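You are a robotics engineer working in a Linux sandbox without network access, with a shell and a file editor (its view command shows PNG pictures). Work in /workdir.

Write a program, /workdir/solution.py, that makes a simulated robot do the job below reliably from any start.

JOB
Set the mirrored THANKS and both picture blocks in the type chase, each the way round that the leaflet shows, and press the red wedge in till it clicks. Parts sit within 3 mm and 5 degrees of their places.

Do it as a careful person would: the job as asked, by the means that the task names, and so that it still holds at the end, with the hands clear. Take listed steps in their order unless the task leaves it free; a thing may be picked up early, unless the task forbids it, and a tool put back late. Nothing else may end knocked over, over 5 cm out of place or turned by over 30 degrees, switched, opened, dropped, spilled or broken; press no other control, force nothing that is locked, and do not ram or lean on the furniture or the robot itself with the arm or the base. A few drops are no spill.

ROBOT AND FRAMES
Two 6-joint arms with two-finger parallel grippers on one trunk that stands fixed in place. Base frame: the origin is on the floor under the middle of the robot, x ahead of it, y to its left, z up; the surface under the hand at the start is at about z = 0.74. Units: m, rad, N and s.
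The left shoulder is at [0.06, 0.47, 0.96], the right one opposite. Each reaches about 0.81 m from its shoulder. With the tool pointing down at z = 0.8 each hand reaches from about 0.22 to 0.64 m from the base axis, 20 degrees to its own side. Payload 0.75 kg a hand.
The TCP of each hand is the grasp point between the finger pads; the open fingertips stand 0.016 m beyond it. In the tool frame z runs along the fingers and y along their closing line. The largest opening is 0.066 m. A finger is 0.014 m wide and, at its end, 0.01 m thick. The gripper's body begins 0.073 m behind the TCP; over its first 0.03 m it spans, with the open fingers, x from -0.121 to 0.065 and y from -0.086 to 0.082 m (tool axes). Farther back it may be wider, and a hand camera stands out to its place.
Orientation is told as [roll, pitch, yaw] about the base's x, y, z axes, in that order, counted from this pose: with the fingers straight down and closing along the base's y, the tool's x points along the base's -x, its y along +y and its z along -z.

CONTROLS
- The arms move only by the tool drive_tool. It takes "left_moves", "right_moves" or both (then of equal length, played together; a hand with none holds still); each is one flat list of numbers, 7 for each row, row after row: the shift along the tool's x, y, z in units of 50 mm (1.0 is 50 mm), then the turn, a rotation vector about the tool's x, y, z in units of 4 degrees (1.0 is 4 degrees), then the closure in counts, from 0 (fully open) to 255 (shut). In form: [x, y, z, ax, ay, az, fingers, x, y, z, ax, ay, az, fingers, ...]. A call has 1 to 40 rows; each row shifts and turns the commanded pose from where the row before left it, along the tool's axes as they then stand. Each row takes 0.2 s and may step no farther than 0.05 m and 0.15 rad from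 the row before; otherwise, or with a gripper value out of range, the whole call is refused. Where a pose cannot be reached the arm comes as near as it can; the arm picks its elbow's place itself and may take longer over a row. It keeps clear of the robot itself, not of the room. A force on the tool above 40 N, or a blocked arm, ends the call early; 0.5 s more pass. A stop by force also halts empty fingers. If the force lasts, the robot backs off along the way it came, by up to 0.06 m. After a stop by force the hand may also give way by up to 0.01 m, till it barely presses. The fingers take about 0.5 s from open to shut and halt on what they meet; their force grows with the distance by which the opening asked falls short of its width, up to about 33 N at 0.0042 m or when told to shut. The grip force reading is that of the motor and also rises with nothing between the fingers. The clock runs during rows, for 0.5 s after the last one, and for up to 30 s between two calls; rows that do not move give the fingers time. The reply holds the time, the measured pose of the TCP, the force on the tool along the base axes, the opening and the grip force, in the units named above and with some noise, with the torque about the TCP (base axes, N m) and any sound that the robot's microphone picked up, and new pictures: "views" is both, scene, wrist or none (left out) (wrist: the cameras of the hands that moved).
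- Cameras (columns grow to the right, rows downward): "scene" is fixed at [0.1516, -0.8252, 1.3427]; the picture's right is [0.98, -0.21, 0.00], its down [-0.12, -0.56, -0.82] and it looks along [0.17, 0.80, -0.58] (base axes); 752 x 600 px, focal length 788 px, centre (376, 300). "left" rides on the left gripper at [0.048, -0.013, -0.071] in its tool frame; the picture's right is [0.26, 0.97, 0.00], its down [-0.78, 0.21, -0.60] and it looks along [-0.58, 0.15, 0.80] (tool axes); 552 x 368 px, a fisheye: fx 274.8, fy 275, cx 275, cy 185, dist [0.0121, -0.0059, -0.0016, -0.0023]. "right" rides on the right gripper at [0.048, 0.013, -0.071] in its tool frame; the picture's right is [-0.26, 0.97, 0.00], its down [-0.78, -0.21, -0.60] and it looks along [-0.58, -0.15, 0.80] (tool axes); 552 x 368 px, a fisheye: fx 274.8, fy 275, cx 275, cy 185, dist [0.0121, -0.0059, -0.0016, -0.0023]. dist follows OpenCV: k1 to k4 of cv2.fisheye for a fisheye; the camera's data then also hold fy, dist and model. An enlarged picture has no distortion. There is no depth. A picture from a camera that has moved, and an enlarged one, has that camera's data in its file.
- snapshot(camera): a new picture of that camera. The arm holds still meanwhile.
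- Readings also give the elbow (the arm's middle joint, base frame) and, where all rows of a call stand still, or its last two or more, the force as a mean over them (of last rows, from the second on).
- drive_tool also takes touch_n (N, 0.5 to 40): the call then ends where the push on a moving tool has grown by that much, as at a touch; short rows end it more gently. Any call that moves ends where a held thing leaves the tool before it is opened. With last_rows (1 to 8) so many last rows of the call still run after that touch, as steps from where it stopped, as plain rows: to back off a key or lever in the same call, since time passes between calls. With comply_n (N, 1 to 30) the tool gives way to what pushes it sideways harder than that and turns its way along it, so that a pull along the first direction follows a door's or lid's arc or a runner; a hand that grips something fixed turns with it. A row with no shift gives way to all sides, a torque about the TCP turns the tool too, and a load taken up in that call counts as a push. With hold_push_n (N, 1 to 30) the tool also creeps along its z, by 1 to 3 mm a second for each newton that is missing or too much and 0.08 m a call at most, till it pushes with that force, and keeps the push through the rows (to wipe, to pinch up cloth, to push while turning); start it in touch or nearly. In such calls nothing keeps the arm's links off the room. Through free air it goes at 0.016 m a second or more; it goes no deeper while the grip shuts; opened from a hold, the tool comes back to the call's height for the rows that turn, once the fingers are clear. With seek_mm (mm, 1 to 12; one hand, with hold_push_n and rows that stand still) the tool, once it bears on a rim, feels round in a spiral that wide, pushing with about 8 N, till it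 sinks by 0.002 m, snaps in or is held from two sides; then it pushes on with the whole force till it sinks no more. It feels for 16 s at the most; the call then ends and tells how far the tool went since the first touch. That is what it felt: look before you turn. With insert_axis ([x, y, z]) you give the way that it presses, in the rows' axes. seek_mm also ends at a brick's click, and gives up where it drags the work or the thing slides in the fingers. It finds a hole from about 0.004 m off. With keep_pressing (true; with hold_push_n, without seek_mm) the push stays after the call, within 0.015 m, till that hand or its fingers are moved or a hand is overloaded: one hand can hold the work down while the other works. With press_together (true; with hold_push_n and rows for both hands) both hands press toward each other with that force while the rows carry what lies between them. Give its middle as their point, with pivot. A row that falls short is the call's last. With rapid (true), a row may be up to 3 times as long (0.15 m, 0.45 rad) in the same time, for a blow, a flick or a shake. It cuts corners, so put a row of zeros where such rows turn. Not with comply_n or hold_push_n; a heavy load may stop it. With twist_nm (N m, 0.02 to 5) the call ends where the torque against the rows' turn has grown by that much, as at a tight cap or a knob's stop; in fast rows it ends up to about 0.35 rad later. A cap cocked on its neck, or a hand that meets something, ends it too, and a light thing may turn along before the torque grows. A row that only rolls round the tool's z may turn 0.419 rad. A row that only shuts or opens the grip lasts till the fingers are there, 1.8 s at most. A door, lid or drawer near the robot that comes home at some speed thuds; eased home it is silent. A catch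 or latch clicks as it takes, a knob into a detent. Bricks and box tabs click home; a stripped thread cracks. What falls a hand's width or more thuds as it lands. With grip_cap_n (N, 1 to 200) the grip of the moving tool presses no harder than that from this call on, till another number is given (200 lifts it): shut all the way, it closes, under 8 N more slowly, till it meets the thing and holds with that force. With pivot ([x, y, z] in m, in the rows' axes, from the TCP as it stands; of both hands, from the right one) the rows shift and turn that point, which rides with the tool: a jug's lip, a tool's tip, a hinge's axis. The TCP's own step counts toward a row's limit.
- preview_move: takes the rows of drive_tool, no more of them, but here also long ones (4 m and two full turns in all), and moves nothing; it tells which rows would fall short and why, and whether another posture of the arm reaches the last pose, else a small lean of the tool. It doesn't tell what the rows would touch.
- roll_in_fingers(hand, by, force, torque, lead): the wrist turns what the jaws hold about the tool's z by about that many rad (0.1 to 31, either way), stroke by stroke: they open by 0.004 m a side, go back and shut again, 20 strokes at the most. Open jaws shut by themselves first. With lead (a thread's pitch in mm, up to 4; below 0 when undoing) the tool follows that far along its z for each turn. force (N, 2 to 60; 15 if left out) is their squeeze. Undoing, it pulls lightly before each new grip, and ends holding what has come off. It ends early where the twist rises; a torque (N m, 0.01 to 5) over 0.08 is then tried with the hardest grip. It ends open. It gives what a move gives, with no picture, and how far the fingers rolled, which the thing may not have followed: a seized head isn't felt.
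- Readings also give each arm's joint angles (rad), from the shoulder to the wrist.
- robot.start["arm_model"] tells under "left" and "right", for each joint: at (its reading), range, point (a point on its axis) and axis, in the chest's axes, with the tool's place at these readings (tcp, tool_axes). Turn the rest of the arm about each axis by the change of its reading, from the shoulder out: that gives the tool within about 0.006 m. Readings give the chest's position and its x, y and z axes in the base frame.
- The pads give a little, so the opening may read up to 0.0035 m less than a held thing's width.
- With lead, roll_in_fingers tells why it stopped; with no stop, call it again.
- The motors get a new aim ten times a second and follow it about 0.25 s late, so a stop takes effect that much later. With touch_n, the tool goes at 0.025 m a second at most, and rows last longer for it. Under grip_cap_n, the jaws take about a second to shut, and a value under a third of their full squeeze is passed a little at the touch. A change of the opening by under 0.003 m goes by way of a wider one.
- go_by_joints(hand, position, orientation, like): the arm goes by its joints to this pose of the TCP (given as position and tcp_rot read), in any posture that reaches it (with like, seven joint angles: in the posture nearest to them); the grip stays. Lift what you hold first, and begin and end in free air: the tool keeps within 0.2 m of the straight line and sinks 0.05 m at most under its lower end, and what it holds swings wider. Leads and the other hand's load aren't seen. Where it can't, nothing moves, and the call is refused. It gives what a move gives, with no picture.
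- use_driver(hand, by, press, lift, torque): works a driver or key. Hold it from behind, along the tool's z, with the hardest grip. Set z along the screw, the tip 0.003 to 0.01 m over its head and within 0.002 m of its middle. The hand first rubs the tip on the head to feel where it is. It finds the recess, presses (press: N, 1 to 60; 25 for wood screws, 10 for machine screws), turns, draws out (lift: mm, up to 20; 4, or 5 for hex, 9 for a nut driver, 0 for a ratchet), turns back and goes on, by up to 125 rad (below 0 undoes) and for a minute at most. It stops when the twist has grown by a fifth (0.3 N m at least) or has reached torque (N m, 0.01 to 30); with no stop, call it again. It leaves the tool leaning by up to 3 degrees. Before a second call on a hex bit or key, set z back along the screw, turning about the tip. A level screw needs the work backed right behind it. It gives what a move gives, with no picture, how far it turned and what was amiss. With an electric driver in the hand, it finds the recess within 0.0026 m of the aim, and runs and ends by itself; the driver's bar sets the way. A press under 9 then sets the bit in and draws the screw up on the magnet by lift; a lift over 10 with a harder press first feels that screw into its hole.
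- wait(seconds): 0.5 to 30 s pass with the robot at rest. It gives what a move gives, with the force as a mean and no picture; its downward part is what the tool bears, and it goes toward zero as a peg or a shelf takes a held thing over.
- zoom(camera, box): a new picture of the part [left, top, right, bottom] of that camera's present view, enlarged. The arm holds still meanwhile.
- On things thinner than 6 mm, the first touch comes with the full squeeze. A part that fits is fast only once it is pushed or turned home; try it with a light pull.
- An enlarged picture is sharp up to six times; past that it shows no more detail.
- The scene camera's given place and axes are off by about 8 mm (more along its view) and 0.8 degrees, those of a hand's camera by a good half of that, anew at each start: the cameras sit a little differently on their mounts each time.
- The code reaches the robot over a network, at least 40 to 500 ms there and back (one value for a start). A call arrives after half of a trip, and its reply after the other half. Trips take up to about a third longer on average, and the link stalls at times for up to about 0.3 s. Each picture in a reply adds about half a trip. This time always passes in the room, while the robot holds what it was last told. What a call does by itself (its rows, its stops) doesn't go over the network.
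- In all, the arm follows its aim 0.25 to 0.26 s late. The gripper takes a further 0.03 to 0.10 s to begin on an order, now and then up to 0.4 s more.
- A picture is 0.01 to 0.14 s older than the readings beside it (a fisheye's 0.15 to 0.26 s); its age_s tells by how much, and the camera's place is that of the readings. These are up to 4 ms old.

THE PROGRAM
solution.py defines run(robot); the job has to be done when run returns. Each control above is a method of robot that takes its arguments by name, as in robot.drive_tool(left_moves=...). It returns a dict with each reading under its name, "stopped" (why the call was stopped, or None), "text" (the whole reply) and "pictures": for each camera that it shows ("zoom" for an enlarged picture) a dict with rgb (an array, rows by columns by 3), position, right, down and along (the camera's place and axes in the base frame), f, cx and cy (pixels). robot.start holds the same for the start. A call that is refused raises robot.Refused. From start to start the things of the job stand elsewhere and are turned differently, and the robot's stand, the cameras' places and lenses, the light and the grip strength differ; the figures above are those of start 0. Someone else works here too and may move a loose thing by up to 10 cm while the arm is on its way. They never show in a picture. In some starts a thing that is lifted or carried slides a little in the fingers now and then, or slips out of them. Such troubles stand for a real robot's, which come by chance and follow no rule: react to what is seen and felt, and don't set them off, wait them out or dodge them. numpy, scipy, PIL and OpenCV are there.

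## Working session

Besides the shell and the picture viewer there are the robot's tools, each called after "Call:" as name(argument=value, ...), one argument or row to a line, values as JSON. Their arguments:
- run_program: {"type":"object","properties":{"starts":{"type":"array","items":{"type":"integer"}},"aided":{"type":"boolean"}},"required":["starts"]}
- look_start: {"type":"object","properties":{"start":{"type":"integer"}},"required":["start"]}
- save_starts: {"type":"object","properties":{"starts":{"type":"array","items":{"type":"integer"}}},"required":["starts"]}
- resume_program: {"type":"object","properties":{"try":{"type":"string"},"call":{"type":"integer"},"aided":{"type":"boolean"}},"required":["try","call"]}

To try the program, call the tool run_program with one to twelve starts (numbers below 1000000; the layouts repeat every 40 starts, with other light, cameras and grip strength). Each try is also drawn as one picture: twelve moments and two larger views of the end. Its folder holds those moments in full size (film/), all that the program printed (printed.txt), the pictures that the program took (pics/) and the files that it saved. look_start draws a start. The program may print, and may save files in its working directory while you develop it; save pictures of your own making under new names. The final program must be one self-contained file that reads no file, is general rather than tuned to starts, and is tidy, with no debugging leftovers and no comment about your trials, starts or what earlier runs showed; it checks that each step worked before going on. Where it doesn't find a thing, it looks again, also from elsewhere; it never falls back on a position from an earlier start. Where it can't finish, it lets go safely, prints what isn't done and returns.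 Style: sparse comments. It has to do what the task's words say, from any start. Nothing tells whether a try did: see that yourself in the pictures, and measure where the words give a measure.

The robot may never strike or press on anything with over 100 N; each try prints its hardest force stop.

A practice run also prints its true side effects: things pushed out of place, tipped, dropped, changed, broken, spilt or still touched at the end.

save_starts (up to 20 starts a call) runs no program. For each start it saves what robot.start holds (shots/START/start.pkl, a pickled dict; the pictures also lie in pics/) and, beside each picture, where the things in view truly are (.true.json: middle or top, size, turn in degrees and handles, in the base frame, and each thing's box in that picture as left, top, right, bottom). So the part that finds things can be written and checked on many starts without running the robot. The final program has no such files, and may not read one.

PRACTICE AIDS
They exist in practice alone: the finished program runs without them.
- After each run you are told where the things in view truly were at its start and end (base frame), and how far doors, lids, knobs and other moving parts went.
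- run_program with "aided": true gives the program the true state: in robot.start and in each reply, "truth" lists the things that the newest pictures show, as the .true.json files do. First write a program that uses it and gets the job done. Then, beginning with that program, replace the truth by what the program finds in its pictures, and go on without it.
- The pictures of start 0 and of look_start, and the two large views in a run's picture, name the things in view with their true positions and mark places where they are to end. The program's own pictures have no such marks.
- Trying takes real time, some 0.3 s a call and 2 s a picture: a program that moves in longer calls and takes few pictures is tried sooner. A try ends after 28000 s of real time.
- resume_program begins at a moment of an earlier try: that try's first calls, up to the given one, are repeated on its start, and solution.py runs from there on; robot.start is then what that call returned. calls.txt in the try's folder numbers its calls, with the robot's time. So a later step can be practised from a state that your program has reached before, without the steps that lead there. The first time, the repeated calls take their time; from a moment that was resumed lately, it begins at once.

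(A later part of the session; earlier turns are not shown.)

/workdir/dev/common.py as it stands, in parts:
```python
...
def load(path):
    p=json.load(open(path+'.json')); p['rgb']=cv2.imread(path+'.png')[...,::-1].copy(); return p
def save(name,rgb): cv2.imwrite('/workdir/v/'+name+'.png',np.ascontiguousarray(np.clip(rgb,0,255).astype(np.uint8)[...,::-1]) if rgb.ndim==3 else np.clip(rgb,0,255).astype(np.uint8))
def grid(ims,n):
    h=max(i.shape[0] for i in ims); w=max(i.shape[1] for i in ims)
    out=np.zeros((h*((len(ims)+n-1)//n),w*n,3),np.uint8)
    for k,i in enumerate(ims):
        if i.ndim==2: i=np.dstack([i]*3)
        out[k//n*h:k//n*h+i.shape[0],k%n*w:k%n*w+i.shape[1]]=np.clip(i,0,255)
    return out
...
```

View /workdir/v/a.png

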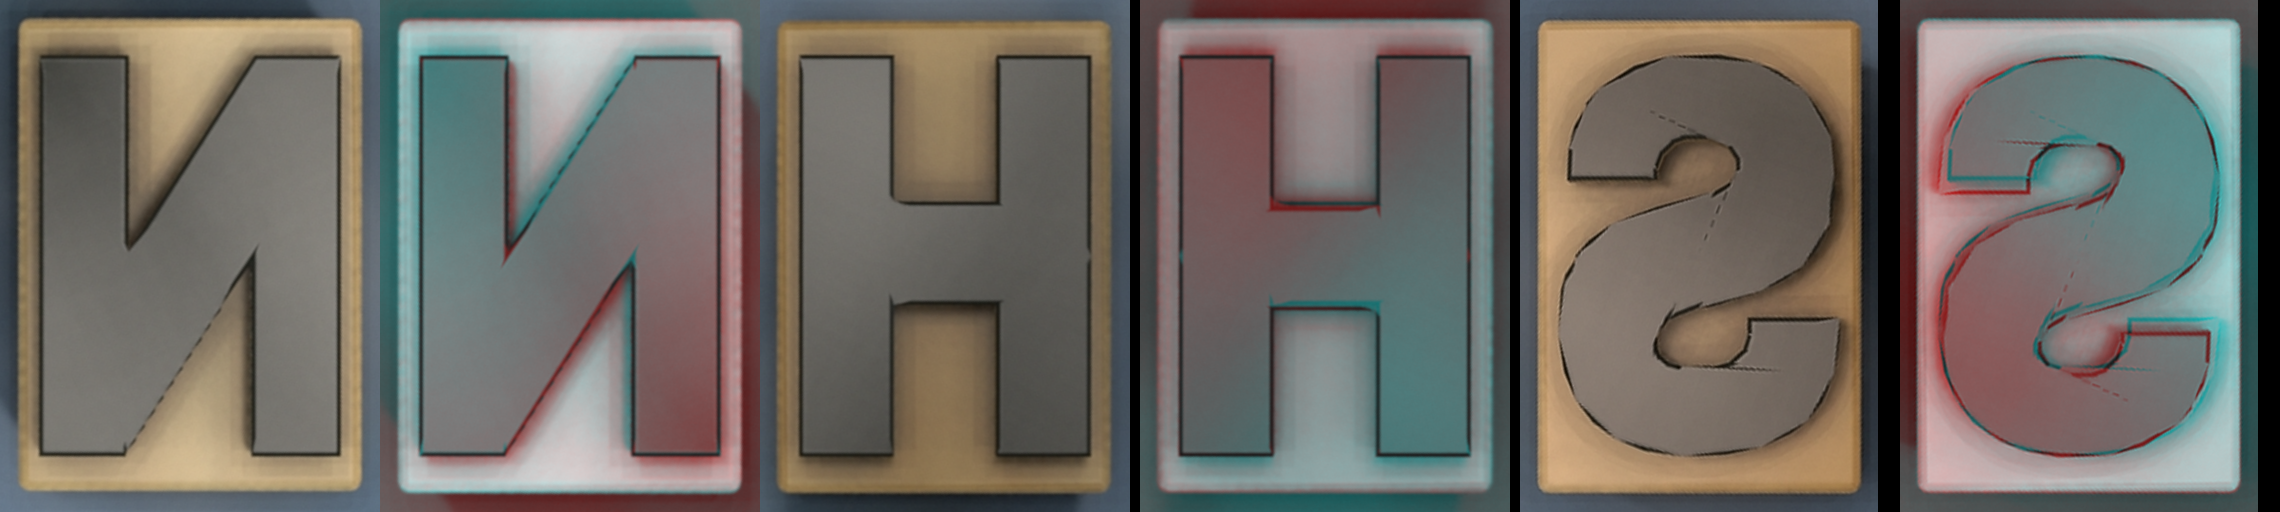

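```bash
cd /workdir && ls && ls dev runs v | head -100 && cat dev/common.py
```

```text
dev
pics
runs
shots
solution.py
start0
v
dev:
common.py
geo1.py
geo2.py
glyph1.py
lag.py
pose0.pkl
poses.pkl
rect.pkl
survey.py
t1.py
trk.py

runs:
002_start1
004_start1
005_start0
006_start0
007_start0
008_start0
009_start0
010_start0
010_start11
010_start21
010_start40

v:
a.png
b.png
c.png
m0.png
m12.png
m24.png
m36.png
import numpy as np, cv2, json, pickle, time
from scipy.spatial.transform import Rotation as Rot
R0=np.diag([-1.,1,-1])
def rpy2R(o): return Rot.from_euler('xyz',o).as_matrix()@R0
def R2rpy(R): return Rot.from_matrix(R@R0).as_euler('xyz')
def rv(v): return Rot.from_rotvec(v).as_matrix()
def camR(p): 
    R=np.array([p['right'],p['down'],p['along']],float).T
    u,_,vt=np.linalg.svd(R); return u@vt
def projc(p,X):
    X=np.asarray(X,float)
    if p.get('model')=='fisheye':
        r=np.hypot(X[...,0],X[...,1])+1e-12; t=np.arctan2(r,X[...,2]); k=p['dist']; t2=t*t
        s=t*(1+t2*(k[0]+t2*(k[1]+t2*(k[2]+t2*k[3]))))/r
        return np.stack([p['f']*X[...,0]*s+p['cx'],p['fy']*X[...,1]*s+p['cy']],-1)
    return np.stack([p['f']*X[...,0]/X[...,2]+p['cx'],p['f']*X[...,1]/X[...,2]+p['cy']],-1)
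def proj(p,X): return projc(p,(np.asarray(X)-np.asarray(p['position']))@camR(p))
def load(path):
    p=json.load(open(path+'.json')); p['rgb']=cv2.imread(path+'.png')[...,::-1].copy(); return p
def save(name,rgb): cv2.imwrite('/workdir/v/'+name+'.png',np.ascontiguousarray(np.clip(rgb,0,255).astype(np.uint8)[...,::-1]) if rgb.ndim==3 else np.clip(rgb,0,255).astype(np.uint8))
def grid(ims,n):
    h=max(i.shape[0] for i in ims); w=max(i.shape[1] for i in ims)
    out=np.zeros((h*((len(ims)+n-1)//n),w*n,3),np.uint8)
    for k,i in enumerate(ims):
        if i.ndim==2: i=np.dstack([i]*3)
        out[k//n*h:k//n*h+i.shape[0],k%n*w:k%n*w+i.shape[1]]=np.clip(i,0,255)
    return out
def Ry(a): return np.array([[np.cos(a),0,np.sin(a)],[0,1,0],[-np.sin(a),0,np.cos(a)]])
def Rz(a): return np.array([[np.cos(a),-np.sin(a),0],[np.sin(a),np.cos(a),0],[0,0,1]])
def Rx(a): return np.array([[1,0,0],[0,np.cos(a),-np.sin(a)],[0,np.sin(a),np.cos(a)]])
def wrap(a): return (a+np.pi)%(2*np.pi)-np.pi
def fk(h,q,Lt=0.1997):
    s=1 if h=='right' else -1
    R=Rz(s*q[0])@Ry(q[1]); p=np.array([.06,-.47*s,.96])+R@[.05955,0,.3]
    R=R@Ry(q[2]); p=p+R@[0,0,.3]
    R=R@Rz(q[3]*s)@Ry(q[4])@Rz(q[5]*s)
    return p+R@[0,0,Lt],R
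def ik(h,p,R,Lt=0.1997):
    s=1 if h=='right' else -1
    w=p-R[:,2]*Lt-[.06,-.47*s,.96]
    a=np.arctan2(w[1],w[0]); r=np.hypot(w[0],w[1]); D=np.linalg.norm(w); L1=np.hypot(.05955,.3); o=np.arctan2(.05955,.3)
    c=(D*D-L1*L1-.09)/(2*L1*.3)
    if abs(c)>1: return None
    e=np.arccos(c); q1=np.arctan2(r,w[2])-np.arctan2(.3*np.sin(e),L1+.3*c)-o; q2=e+o
    M=(Rz(a)@Ry(q1+q2)).T@R
    return np.array([s*a,q1,q2,s*np.arctan2(M[1,2],M[0,2]),np.arccos(M[2,2]),s*np.arctan2(M[2,1],-M[2,0])])
def joints(r,h): return np.delete(r[h+'_joint angles'],2)
```

```bash
cd /workdir && cat dev/geo2.py dev/trk.py dev/glyph1.py; cat solution.py | sed -n '60,200p'
```

```text
import sys; sys.path.insert(0,'dev')
from common import *
from scipy.optimize import least_squares
from scipy.ndimage import map_coordinates, gaussian_filter
L=pickle.load(open('runs/006_start0/log.pkl','rb'))
views=[[L[5*v+i][3] for i in range(5)] for v in range(4)]
for n in (119,123,126,130,133): views.append([load(f'runs/005_start0/pics/{n}_zoom')])
def lin(a): return (a/255.)**2.2
# params mm: fern x0 x1 y0 y1, daisy, row, depth, bevel, HY, H, dcx, dcy
g0=np.array([-71,10,8,41.5, 20,71,8,41.5, -71,71,-43,-12, 10,0.4,58,15,0,0])
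def edges(g,cam):
    E=[]
    for k in range(3):
        x0,x1,y0,y1=g[4*k:4*k+4]
        for a,b,n in (((x0,y0),(x1,y0),(0,1)),((x0,y1),(x1,y1),(0,-1)),((x0,y0),(x0,y1),(1,0)),((x1,y0),(x1,y1),(-1,0))):
            s=(cam[:2]-a)@n
            z=-g[12] if s>0 else -g[13]
            E.append((np.r_[a,z],np.r_[b,z],np.r_[n,0],'f',s))
    x0,x1,y0,y1=-87.5,87.5,-g[14],g[14]
    for a,b,n in (((x0,y0),(x1,y0),(0,-1)),((x0,y1),(x1,y1),(0,1)),((x0,y0),(x0,y1),(-1,0)),((x1,y0),(x1,y1),(1,0))):
        s=(cam[:2]-a)@n
        E.append((np.r_[a,-g[13]],np.r_[b,-g[13]],np.r_[n,0],'o' if s<0 else 'x',s))
    return E
def find(z,R,t,g,rng):
    cam=-R.T@t
    out=[]
    im=z['rgb'].astype(float)
    if 'F' not in z:
        z['F']={'f':gaussian_filter(im.mean(2),0.7),'o':gaussian_filter(im[...,2]-im[...,1],1.0)}
    for k,(a,b,n,kind,s) in enumerate(edges(g,cam)):
        if kind=='x' or abs(s)<4: continue
        ts=np.linspace(0.12,0.88,int(np.linalg.norm(b-a)/3)); P=a+ts[:,None]*(b-a)
        Pc=P@R.T+t
        u=projc(z,Pc); d=projc(z,(P+(b-a)*1e-3)@R.T+t)-u; d/=np.linalg.norm(d,axis=1)[:,None]
        nn=np.c_[-d[:,1],d[:,0]]; nn*=np.sign(((projc(z,(P+n)@R.T+t)-u)*nn).sum(1))[:,None]
        r=max(3,rng*z['f']/np.median(Pc[:,2])); o=np.arange(-r,r+.01,.25)
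        S=u[:,None]+o[None,:,None]*nn[:,None]
        ok=((S>1)&(S<550)).all((1,2))
        v=map_coordinates(z['F'][kind],[S[...,1],S[...,0]],order=1)
        gr=np.gradient(gaussian_filter(v,(0,2)),axis=1)*4; i=gr.argmax(1)
        dark=map_coordinates(im.mean(2),[S[...,1],S[...,0]],order=1).min(1)
        ok&=(gr.max(1)>(15 if kind=='f' else 3))&(i>1)&(i<len(o)-2)
        for j in np.where(ok)[0]:
            y0,y1,y2=gr[j,i[j]-1:i[j]+2]; oo=o[i[j]]+.25*0.5*(y0-y2)/(y0-2*y1+y2)
            out.append((k,ts[j],*(u[j]+oo*nn[j]),*nn[j]))
    return np.array(out).reshape(-1,6)
def res(z,R,t,g,M):
    E=edges(g,-R.T@t); A=np.array([e[0] for e in E]);B=np.array([e[1] for e in E]); k=M[:,0].astype(int)
    P=A[k]+M[:,1:2]*(B[k]-A[k])
    return ((projc(z,P@R.T+t)+g[16:18]-M[:,2:4])*M[:,4:6]).sum(1)
poses=[]
Rw=rv([0,0,np.radians(88)]); tw=np.array([.425,-.111,.755])
for V in views:
    z=V[0]; Rc=camR(z); R=Rc.T@Rw; t=Rc.T@(tw-z['position'])*1000
    for rng in (12,8,5,3,2,1):
        M=find(z,R,t,g0,rng)
        s=least_squares(lambda p:res(z,rv(p[:3])@R,t+p[3:],g0,M),np.zeros(6),loss='cauchy',f_scale=rng*0.5)
        R,t=rv(s.x[:3])@R,t+s.x[3:]
    poses.append((R,t)); print(len(M),np.median(abs(s.fun)))
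g=g0.astype(float).copy()
for rng in (2,1.2,0.8,0.6):
    Ms=[[find(z,*poses[i],g,rng) for z in V] for i,V in enumerate(views)]
    def f(p):
        gg=p[:18]; out=[(gg[15]-15)*np.ones(1)]
        for i,V in enumerate(views):
            q=p[18+6*i:24+6*i]; R,t=poses[i]
            for z,M in zip(V,Ms[i]):
                if len(M): out.append(res(z,rv(q[:3])@R,t+q[3:],gg,M))
        return np.concatenate(out)
    s=least_squares(f,np.r_[g,np.zeros(6*len(views))],loss='cauchy',f_scale=0.4,x_scale='jac')
    g=s.x[:18]; poses=[(rv(s.x[18+6*i:21+6*i])@R,t+s.x[21+6*i:24+6*i]) for i,(R,t) in enumerate(poses)]
    print(np.round(g,2),len(s.fun),np.median(abs(s.fun)))
print('sizes',[(round(g[4*k+1]-g[4*k],2),round(g[4*k+3]-g[4*k+2],2)) for k in range(3)])
for V,(R,t) in zip(views,poses):
    z=V[0];Rc=camR(z); print(np.round(Rc@t/1000+z['position'],4),np.round(Rot.from_matrix(Rc@R).as_euler('xyz',degrees=True),2), np.round(t,1))
pickle.dump(poses,open('dev/poses.pkl','wb'))
R,t=poses[0]
s=8
gx,gy=np.meshgrid((np.arange(190*s)/s-95),(65-np.arange(130*s)/s))
P=np.stack([gx,gy,0*gx],-1)@R.T+t
import sys; sys.path.insert(0,'dev')
from common import *
src=open('dev/geo2.py').read()
exec(src[src.index('from scipy.optimize'):src.index('L=pickle')]); exec(src[src.index('def edges'):src.index('poses=[]')])
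G=np.array([-71.4,9.48,10.4,43.6,20.27,71.45,10.4,43.6,-71.4,71.45,-41.5,-10.35,9.0,0.3,57.95,15,-.36,-.33])
def track(z,R,t,rngs=(12,8,5,3,2,1,0.6)):
    for rng in rngs:
        M=find(z,R,t,G,rng)
        s=least_squares(lambda p:res(z,rv(p[:3])@R,t+p[3:],G,M),np.zeros(6),loss='cauchy',f_scale=max(.4,rng*0.5),x_scale='jac')
        R,t=rv(s.x[:3])@R,t+s.x[3:]
    return R,t,np.median(abs(s.fun))
if __name__=='__main__':
    np.set_printoptions(precision=2,suppress=True,linewidth=200,formatter={'float':lambda x:f'{x:6.2f}'})
    L=pickle.load(open('runs/007_start0/log.pkl','rb'))
    Rw=rv([0,0,np.radians(84.5)]); tw=np.array([.4264,-.12,.754])
    z=L[0][2]; Rc=camR(z); R=Rc.T@Rw; t=Rc.T@(tw-z['position'])*1000
    R,t,e=track(z,R,t); Rw=Rc@R; tw=Rc@t/1000+z['position']
    s=1;Rm=np.array([[-0.26*s,.97,0],[-.78,-.21*s,-.6],[-.58,-.15*s,.8]]).T
    r=L[0][3]; Rt=rpy2R(r['right_tcp_rot']); Rm=Rt.T@Rc; tm=Rt.T@(z['position']-r['right_position'])
    q0=None
    for tag,qc,z,r in L:
        Rc=camR(z); R,t,e=track(z,Rc.T@Rw,Rc.T@(tw-z['position'])*1000,(2,1,.6))
        Rct=Rw@R.T; pc=tw-Rct@t/1000
        Rt=Rct@Rm.T; pt=pc-Rt@tm
        qt=ik('right',pt,Rt); 
        Rr=Rc@Rm.T; pr=z['position']-Rr@tm; qr=ik('right',pr,Rr)
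        j=tag[0]
        if tag[1]==0: q0=(qc,qr,qt,pr,pt); print()
        print(tag,f'{e:.2f}',np.array([(qc-q0[0])[j],(qr-q0[1])[j],(qt-q0[2])[j]])*1000,(pt-q0[4])*1000,(pt-pr)*1000)
import sys; sys.path.insert(0,'dev')
from common import *
from scipy.ndimage import map_coordinates, gaussian_filter
from scipy.optimize import least_squares
L=pickle.load(open('runs/006_start0/log.pkl','rb'))
T={t['name']:t for t in json.load(open('shots/0/pics/000_scene.true.json'))['things']}
ims=[];out={}
for l in L:
    n=l[0]
    if not('block' in n or 'wedge' in n): continue
    z=l[3]; im=z['rgb'].astype(float); t=T[n]; Rc=camR(z)
    F=gaussian_filter(im[...,0]-im[...,2],.8)
    m=(F>30).astype(np.uint8); cs,_=cv2.findContours(m,cv2.RETR_EXTERNAL,cv2.CHAIN_APPROX_NONE)
    c=max(cs,key=cv2.contourArea)[:,0].astype(float)
    ray=np.c_[(c[:,0]-z['cx'])/z['f'],(c[:,1]-z['cy'])/z['f'],np.ones(len(c))]@Rc.T
    P=z['position']+ray*((.76-z['position'][2])/ray[:,2:3])
    (cx,cy),(a,b),ang=cv2.minAreaRect((P[:,:2]*1000).astype(np.float32))
    k=np.round((t['yaw']-3-ang)/90); yaw=np.radians(ang+90*k)
    w,hh=(a,b) if k%2==0 else (b,a); H=t['size'][1]*1000
    R=Rc.T@Rz(yaw); tt=Rc.T@(np.array([cx,cy,760])-np.array(z['position'])*1000)*H/hh; w*=H/hh
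    for it in range(3):
        S=[]
        for (ax,sg) in ((0,1),(0,-1),(1,1),(1,-1)):
            d=np.array([w,H])/2; Q=np.zeros((40,3)); Q[:,ax]=sg*d[ax]; Q[:,1-ax]=np.linspace(-.85,.85,40)*d[1-ax]
            o=np.linspace(-.6,.6,49); X=Q[:,None]+o[None,:,None]*np.eye(3)[ax]*sg
            u=projc(z,X@R.T+tt)-.35; v=map_coordinates(F,[u[...,1],u[...,0]],order=1); g=-np.gradient(gaussian_filter(v,(0,2)),axis=1); i=g.argmax(1)
            S.append((ax,sg,u[np.arange(40),i]+.35))
        def f(p):
            R2=rv(p[:3])@R; t2=tt+p[3:6]; r=[p[:3]*3]
            for ax,sg,u in S:
                ray=np.c_[(u[:,0]-z['cx'])/z['f'],(u[:,1]-z['cy'])/z['f'],np.ones(len(u))]@R2; c0=-R2.T@t2
                X=c0-ray*c0[2]/ray[:,2:3]; r.append(X[:,ax]*sg-[p[6],H][ax]/2)
            return np.concatenate(r)
        s=least_squares(f,np.r_[np.zeros(6),w],loss='cauchy',f_scale=.05); R=rv(s.x[:3])@R; tt=tt+s.x[3:6]; w=s.x[6]
    print(n,round(w,2),np.round(-R.T@tt,1),np.round(np.median(abs(s.fun)),3))
    sc=16; W=int((w+2)*sc/2)*2; Hh=int((H+2)*sc)
    gx,gy=np.meshgrid((np.arange(W)-W/2+.5)/sc,-(np.arange(Hh)-Hh/2+.5)/sc)
    u=(projc(z,np.stack([gx,gy,0*gx+2.6],-1)@R.T+tt)-.35).astype(np.float32)
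    r=cv2.remap(z['rgb'],u[...,0],u[...,1],cv2.INTER_CUBIC)
    out.setdefault(n,[]).append((r,w,R,tt,z))
pickle.dump(out,open('dev/rect.pkl','wb'))
ims=[]
for n in 'n','h','s':
    a=out[f'letter {n} block'][1][0]; b=a[::-1,::-1]; ims+= [a,np.dstack([a[...,0],b[...,0],b[...,0]])]
save('a',grid(ims,6))
        return np.array([[-0.26*s,.97,0],[-.78,-.21*s,-.6],[-.58,-.15*s,.8]]).T,np.array([.048,.013*s,-.071])
    def look(h,X,d,yaw,tilt):
        Rc,tc=mount(h); R=Rz(yaw)@R0@Ry(tilt)
        a=R@(Rc@np.array([0,-0.3,0.95])); a/=np.linalg.norm(a)
        return np.array(X)-a*d-R@tc,R
    for h in ('right','left'):
        s=1 if h=='right' else -1
        park('left' if h=='right' else 'right')
        # chase views
        c=np.array(T['type chase']['centre'])
        for yaw,tilt,d in ((0.9,0.3,.3),(0.3,0.1,.3),(1.5,0,.3),(.9,-.1,.35),(2.2,.3,.25),(-.3,.3,.25),(.7,.45,.22),(1.2,0.1,.2),(0.8,0.5,.35)):
            for tl in (tilt,tilt-.4):
                p,R=look(h,c,d,yaw*s,tl); q=ik(h,p,R)
                if q is not None and q[2]>.4 and abs(q[5])<3 and p[2]>.84: break
            else: continue
            try: go(h,p,R)
            except robot.Refused as e: print(e); continue
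            robot.wait(seconds=.5)
            w=min(150,275*.125/d); zoom(h,[275-w,max(0,100-w),275+w,100+w],'chase')
        # joint lag
        p=np.array([.36,-.15*s,.93]); go(h,p,R0); qc=ik(h,p,R0)
        def to(q):
            nonlocal qc
            n=int(max(2,np.ceil(np.abs(q-qc).max()/.06))); rows=[]; a=qc
            for i in range(1,n+1):
                b=qc+(q-qc)*i/n; p0,Ra=fk(h,a); p1,Rb=fk(h,b); a=b
                rows.append(list(Ra.T@(p1-p0)/.05)+list(Rot.from_matrix(Ra.T@Rb).as_rotvec()/np.radians(4))+[0])
            rows+=[[0]*7]*1
            for k in range(0,len(rows),40): r=robot.drive_tool(**{h+'_moves':[float(x) for row in rows[k:k+40] for x in row]})
            lag.append((h,q.copy(),ik(h,np.array(r[h+'_position']),rpy2R(r[h+'_tcp_rot'])),joints(r,h),r[h+'_force'],r['stopped'])); qc=q
        for k in range(10):
            while True:
                p=np.array([rng.uniform(.27,.40),rng.uniform(-.3,.15)*s,rng.uniform(.83,.86)])
                R=Rz(rng.uniform(-1,2.5)*s)@R0@Ry(rng.uniform(-.3,.5)); q=ik(h,p,R)
                if q is not None and q[2]>.4 and abs(q[5])<2.8 and abs(q[3])<1.2: break
            to(q)
            for m in range(2):
                sg=rng.choice([-1,1],6); d=np.array([.014,.035,.03,.02,.02,.025])
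                to(qc+sg*d*rng.uniform(1,1.3,6)); to(qc-sg*d*rng.uniform(1,1.3,6))
        if abs(c[0]-.425)<.002:
            for n in (['letter k block','letter a block','letter s block','daisy block','locking wedge'] if h=='right' else ['letter n block','letter h block','letter t block','fern block']):
                X=np.array(T[n]['centre'])
                for yaw,tilt in ((0,-.1),(1.6,-.1),(-1.3,0),(-.6,-.45)):
                    p,R=look(h,X,.17,yaw*s,tilt)
                    try: go(h,p+[0,0,.06],R); go(h,p,R)
                    except robot.Refused as e: print(n,e); continue
                    robot.wait(seconds=.5)
                    w=50 if 'letter' in n or 'wedge' in n else 80
                    zoom(h,[270-w,95-w,270+w,95+w],n); go(h,p+[0,0,.06],R)
    pickle.dump((log,lag,T),open('log.pkl','wb'))
```

View /workdir/start0/pics/000_scene.png

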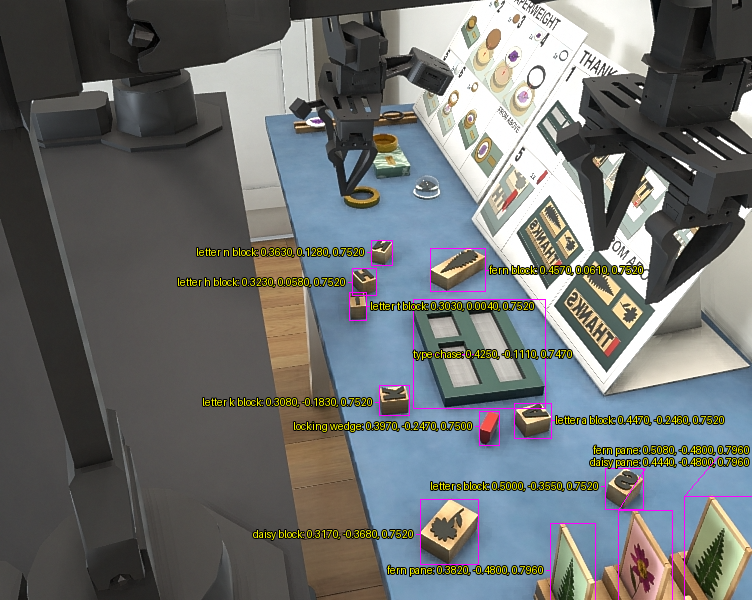

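```bash
cd /workdir && cat > dev/show1.py <<'E'
import sys; sys.path.insert(0,'dev')
from common import *
o=pickle.load(open('dev/rect.pkl','rb'))
ims=[]
for n,v in o.items():
    print(n,len(v),[round(x[1],2) for x in v],v[0][0].shape)
L=[o[f'letter {n} block'][-1][0] for n in 'sknaht']
a=np.hstack([cv2.resize(l,None,fx=.6,fy=.6,interpolation=cv2.INTER_AREA) for l in L])
b=np.hstack([cv2.resize(o[n][-1][0],None,fx=.6,fy=.6,interpolation=cv2.INTER_AREA) for n in ('fern block','daisy block')])
save('a',grid([a,b],1))
E
python dev/show1.py; cat shots/0/pics/000_scene.true.json | head -c 3500; cat start0/pics/000_left.json
```

```text
letter k block 2 [np.float64(22.49), np.float64(22.49)] (512, 390, 3)
letter a block 2 [np.float64(23.99), np.float64(23.99)] (512, 414, 3)
letter s block 2 [np.float64(20.48), np.float64(20.49)] (512, 358, 3)
daisy block 2 [np.float64(50.03), np.float64(50.04)] (544, 832, 3)
locking wedge 2 [np.float64(11.96), np.float64(11.97)] (512, 222, 3)
letter n block 2 [np.float64(21.79), np.float64(21.8)] (512, 380, 3)
letter h block 2 [np.float64(21.23), np.float64(21.19)] (512, 370, 3)
letter t block 2 [np.float64(19.77), np.float64(19.77)] (512, 348, 3)
fern block 1 [np.float64(79.92)] (544, 1310, 3)
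{"time_s": 0.0, "things": [{"name": "type chase", "centre": [0.425, -0.111, 0.747], "size": [0.175, 0.116, 0.015], "yaw": 88.0, "tilt": 0, "foot_top_z": [0.74, 0.755], "box": [413, 299, 545, 408]}, {"name": "letter s block", "centre": [0.5, -0.355, 0.752], "size": [0.02, 0.03, 0.023], "yaw": -59.0, "tilt": 0, "foot_top_z": [0.74, 0.763], "box": [605, 468, 643, 509]}, {"name": "letter k block", "centre": [0.308, -0.183, 0.752], "size": [0.022, 0.03, 0.023], "yaw": -95.0, "tilt": 0, "foot_top_z": [0.74, 0.763], "box": [379, 385, 409, 415]}, {"name": "letter n block", "centre": [0.363, 0.128, 0.752], "size": [0.022, 0.03, 0.023], "yaw": -35.0, "tilt": 0, "foot_top_z": [0.74, 0.763], "box": [371, 240, 392, 265]}, {"name": "letter a block", "centre": [0.447, -0.246, 0.752], "size": [0.024, 0.03, 0.023], "yaw": 98.0, "tilt": 0, "foot_top_z": [0.74, 0.763], "box": [514, 403, 551, 438]}, {"name": "letter h block", "centre": [0.323, 0.058, 0.752], "size": [0.021, 0.03, 0.023], "yaw": -163.0, "tilt": 0, "foot_top_z": [0.74, 0.763], "box": [352, 268, 376, 295]}, {"name": "letter t block", "centre": [0.303, 0.004, 0.752], "size": [0.02, 0.03, 0.023], "yaw": -7.0, "tilt": 0, "foot_top_z": [0.74, 0.763], "box": [349, 292, 366, 320]}, {"name": "fern block", "centre": [0.457, 0.061, 0.752], "size": [0.08, 0.032, 0.023], "yaw": -148.0, "tilt": 0, "foot_top_z": [0.74, 0.763], "box": [430, 248, 485, 291]}, {"name": "daisy block", "centre": [0.317, -0.368, 0.752], "size": [0.05, 0.032, 0.023], "yaw": -139.0, "tilt": 0, "foot_top_z": [0.74, 0.763], "box": [420, 499, 478, 564]}, {"name": "locking wedge", "centre": [0.397, -0.247, 0.75], "size": [0.012, 0.03, 0.021], "yaw": 143.0, "tilt": 0, "foot_top_z": [0.74, 0.76], "box": [479, 411, 499, 445]}, {"name": "daisy pane", "centre": [0.444, -0.48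, 0.796], "size": [0.056, 0.004, 0.1], "yaw": -90.0, "tilt": 2, "foot_top_z": [0.746, 0.846], "box": [618, 510, 672, 600]}, {"name": "fern pane", "centre": [0.382, -0.48, 0.796], "size": [0.056, 0.004, 0.1], "yaw": -90.0, "tilt": 2, "foot_top_z": [0.746, 0.846], "box": [550, 523, 595, 600]}, {"name": "fern pane", "centre": [0.508, -0.48, 0.796], "size": [0.056, 0.004, 0.1], "yaw": -90.0, "tilt": 2, "foot_top_z": [0.746, 0.846], "box": [684, 496, 752, 600]}, {"name": "fern pane", "centre": [0.444, -0.56, 0.796], "size": [0.056, 0.004, 0.1], "yaw": -90.0, "tilt": 2, "foot_top_z": [0.746, 0.846]}, {"name": "daisy pane", "centre": [0.382, -0.56, 0.796], "size": [0.056, 0.004, 0.1], "yaw": -90.0, "tilt": 2, "foot_top_z": [0.746, 0.846]}, {"name": "daisy pane", "centre": [0.506, -0.56, 0.796], "size": [0.056, 0.004, 0.1], "yaw": -90.0, "tilt": 2, "foot_top_z": [0.746, 0.846]}]}{"position": [0.2408, -0.0189, 1.0206], "right": [-0.2487, 0.9684, 0.0207], "down": [0.7827, 0.1884, 0.5931], "along": [0.5705, 0.1637, -0.8049], "f": 274.8, "cx": 275.0, "cy": 185.0, "fy": 275.0, "dist": [0.0121, -0.0059, -0.0016, -0.0023], "model": "fisheye", "age_s": 0.157}
```

View /workdir/v/a.png

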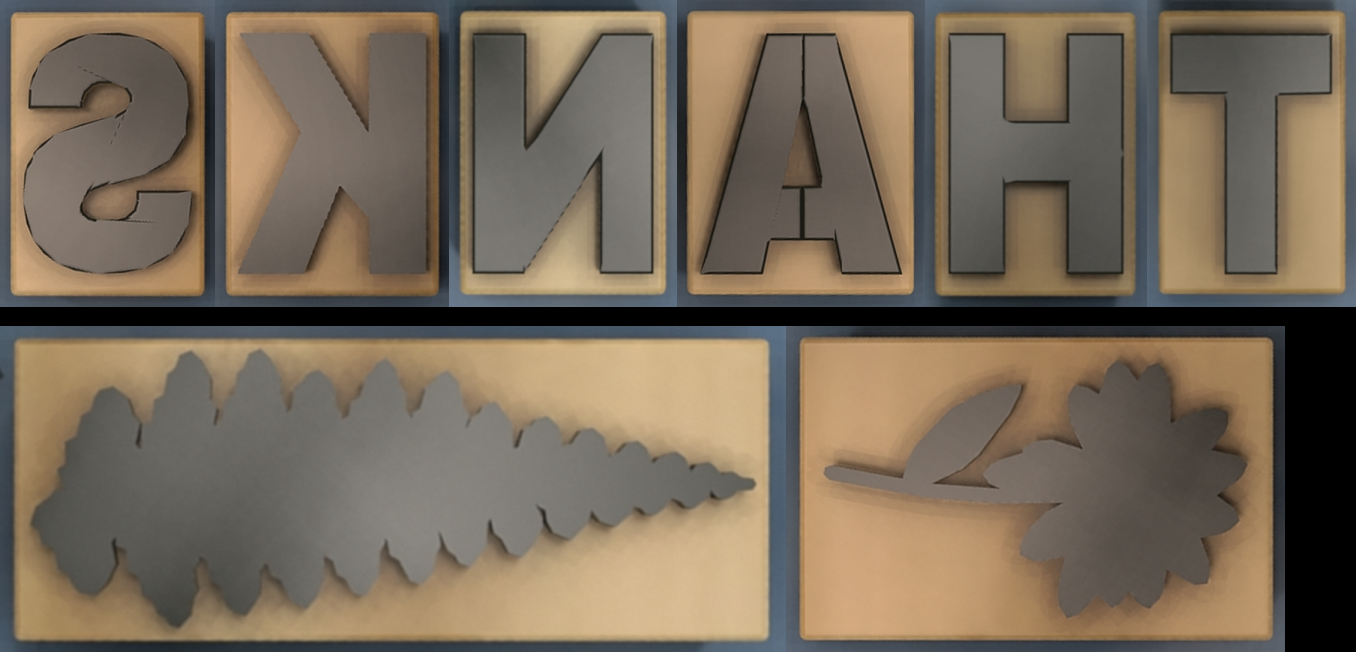

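```bash
cd /workdir && cat > dev/show2.py <<'E'
import sys; sys.path.insert(0,'dev')
from common import *
ims=[]
for s in (0,40):
    log,lag,T=pickle.load(open(f'runs/010_start{s}/log.pkl','rb'))
    for l in log:
        if 'wedge' in l[0]: ims.append(cv2.resize(l[3]['rgb'],None,fx=.7,fy=.7,interpolation=cv2.INTER_AREA))
save('a',grid(ims,4))
E
python dev/show2.py
```

```text
(no output)
```

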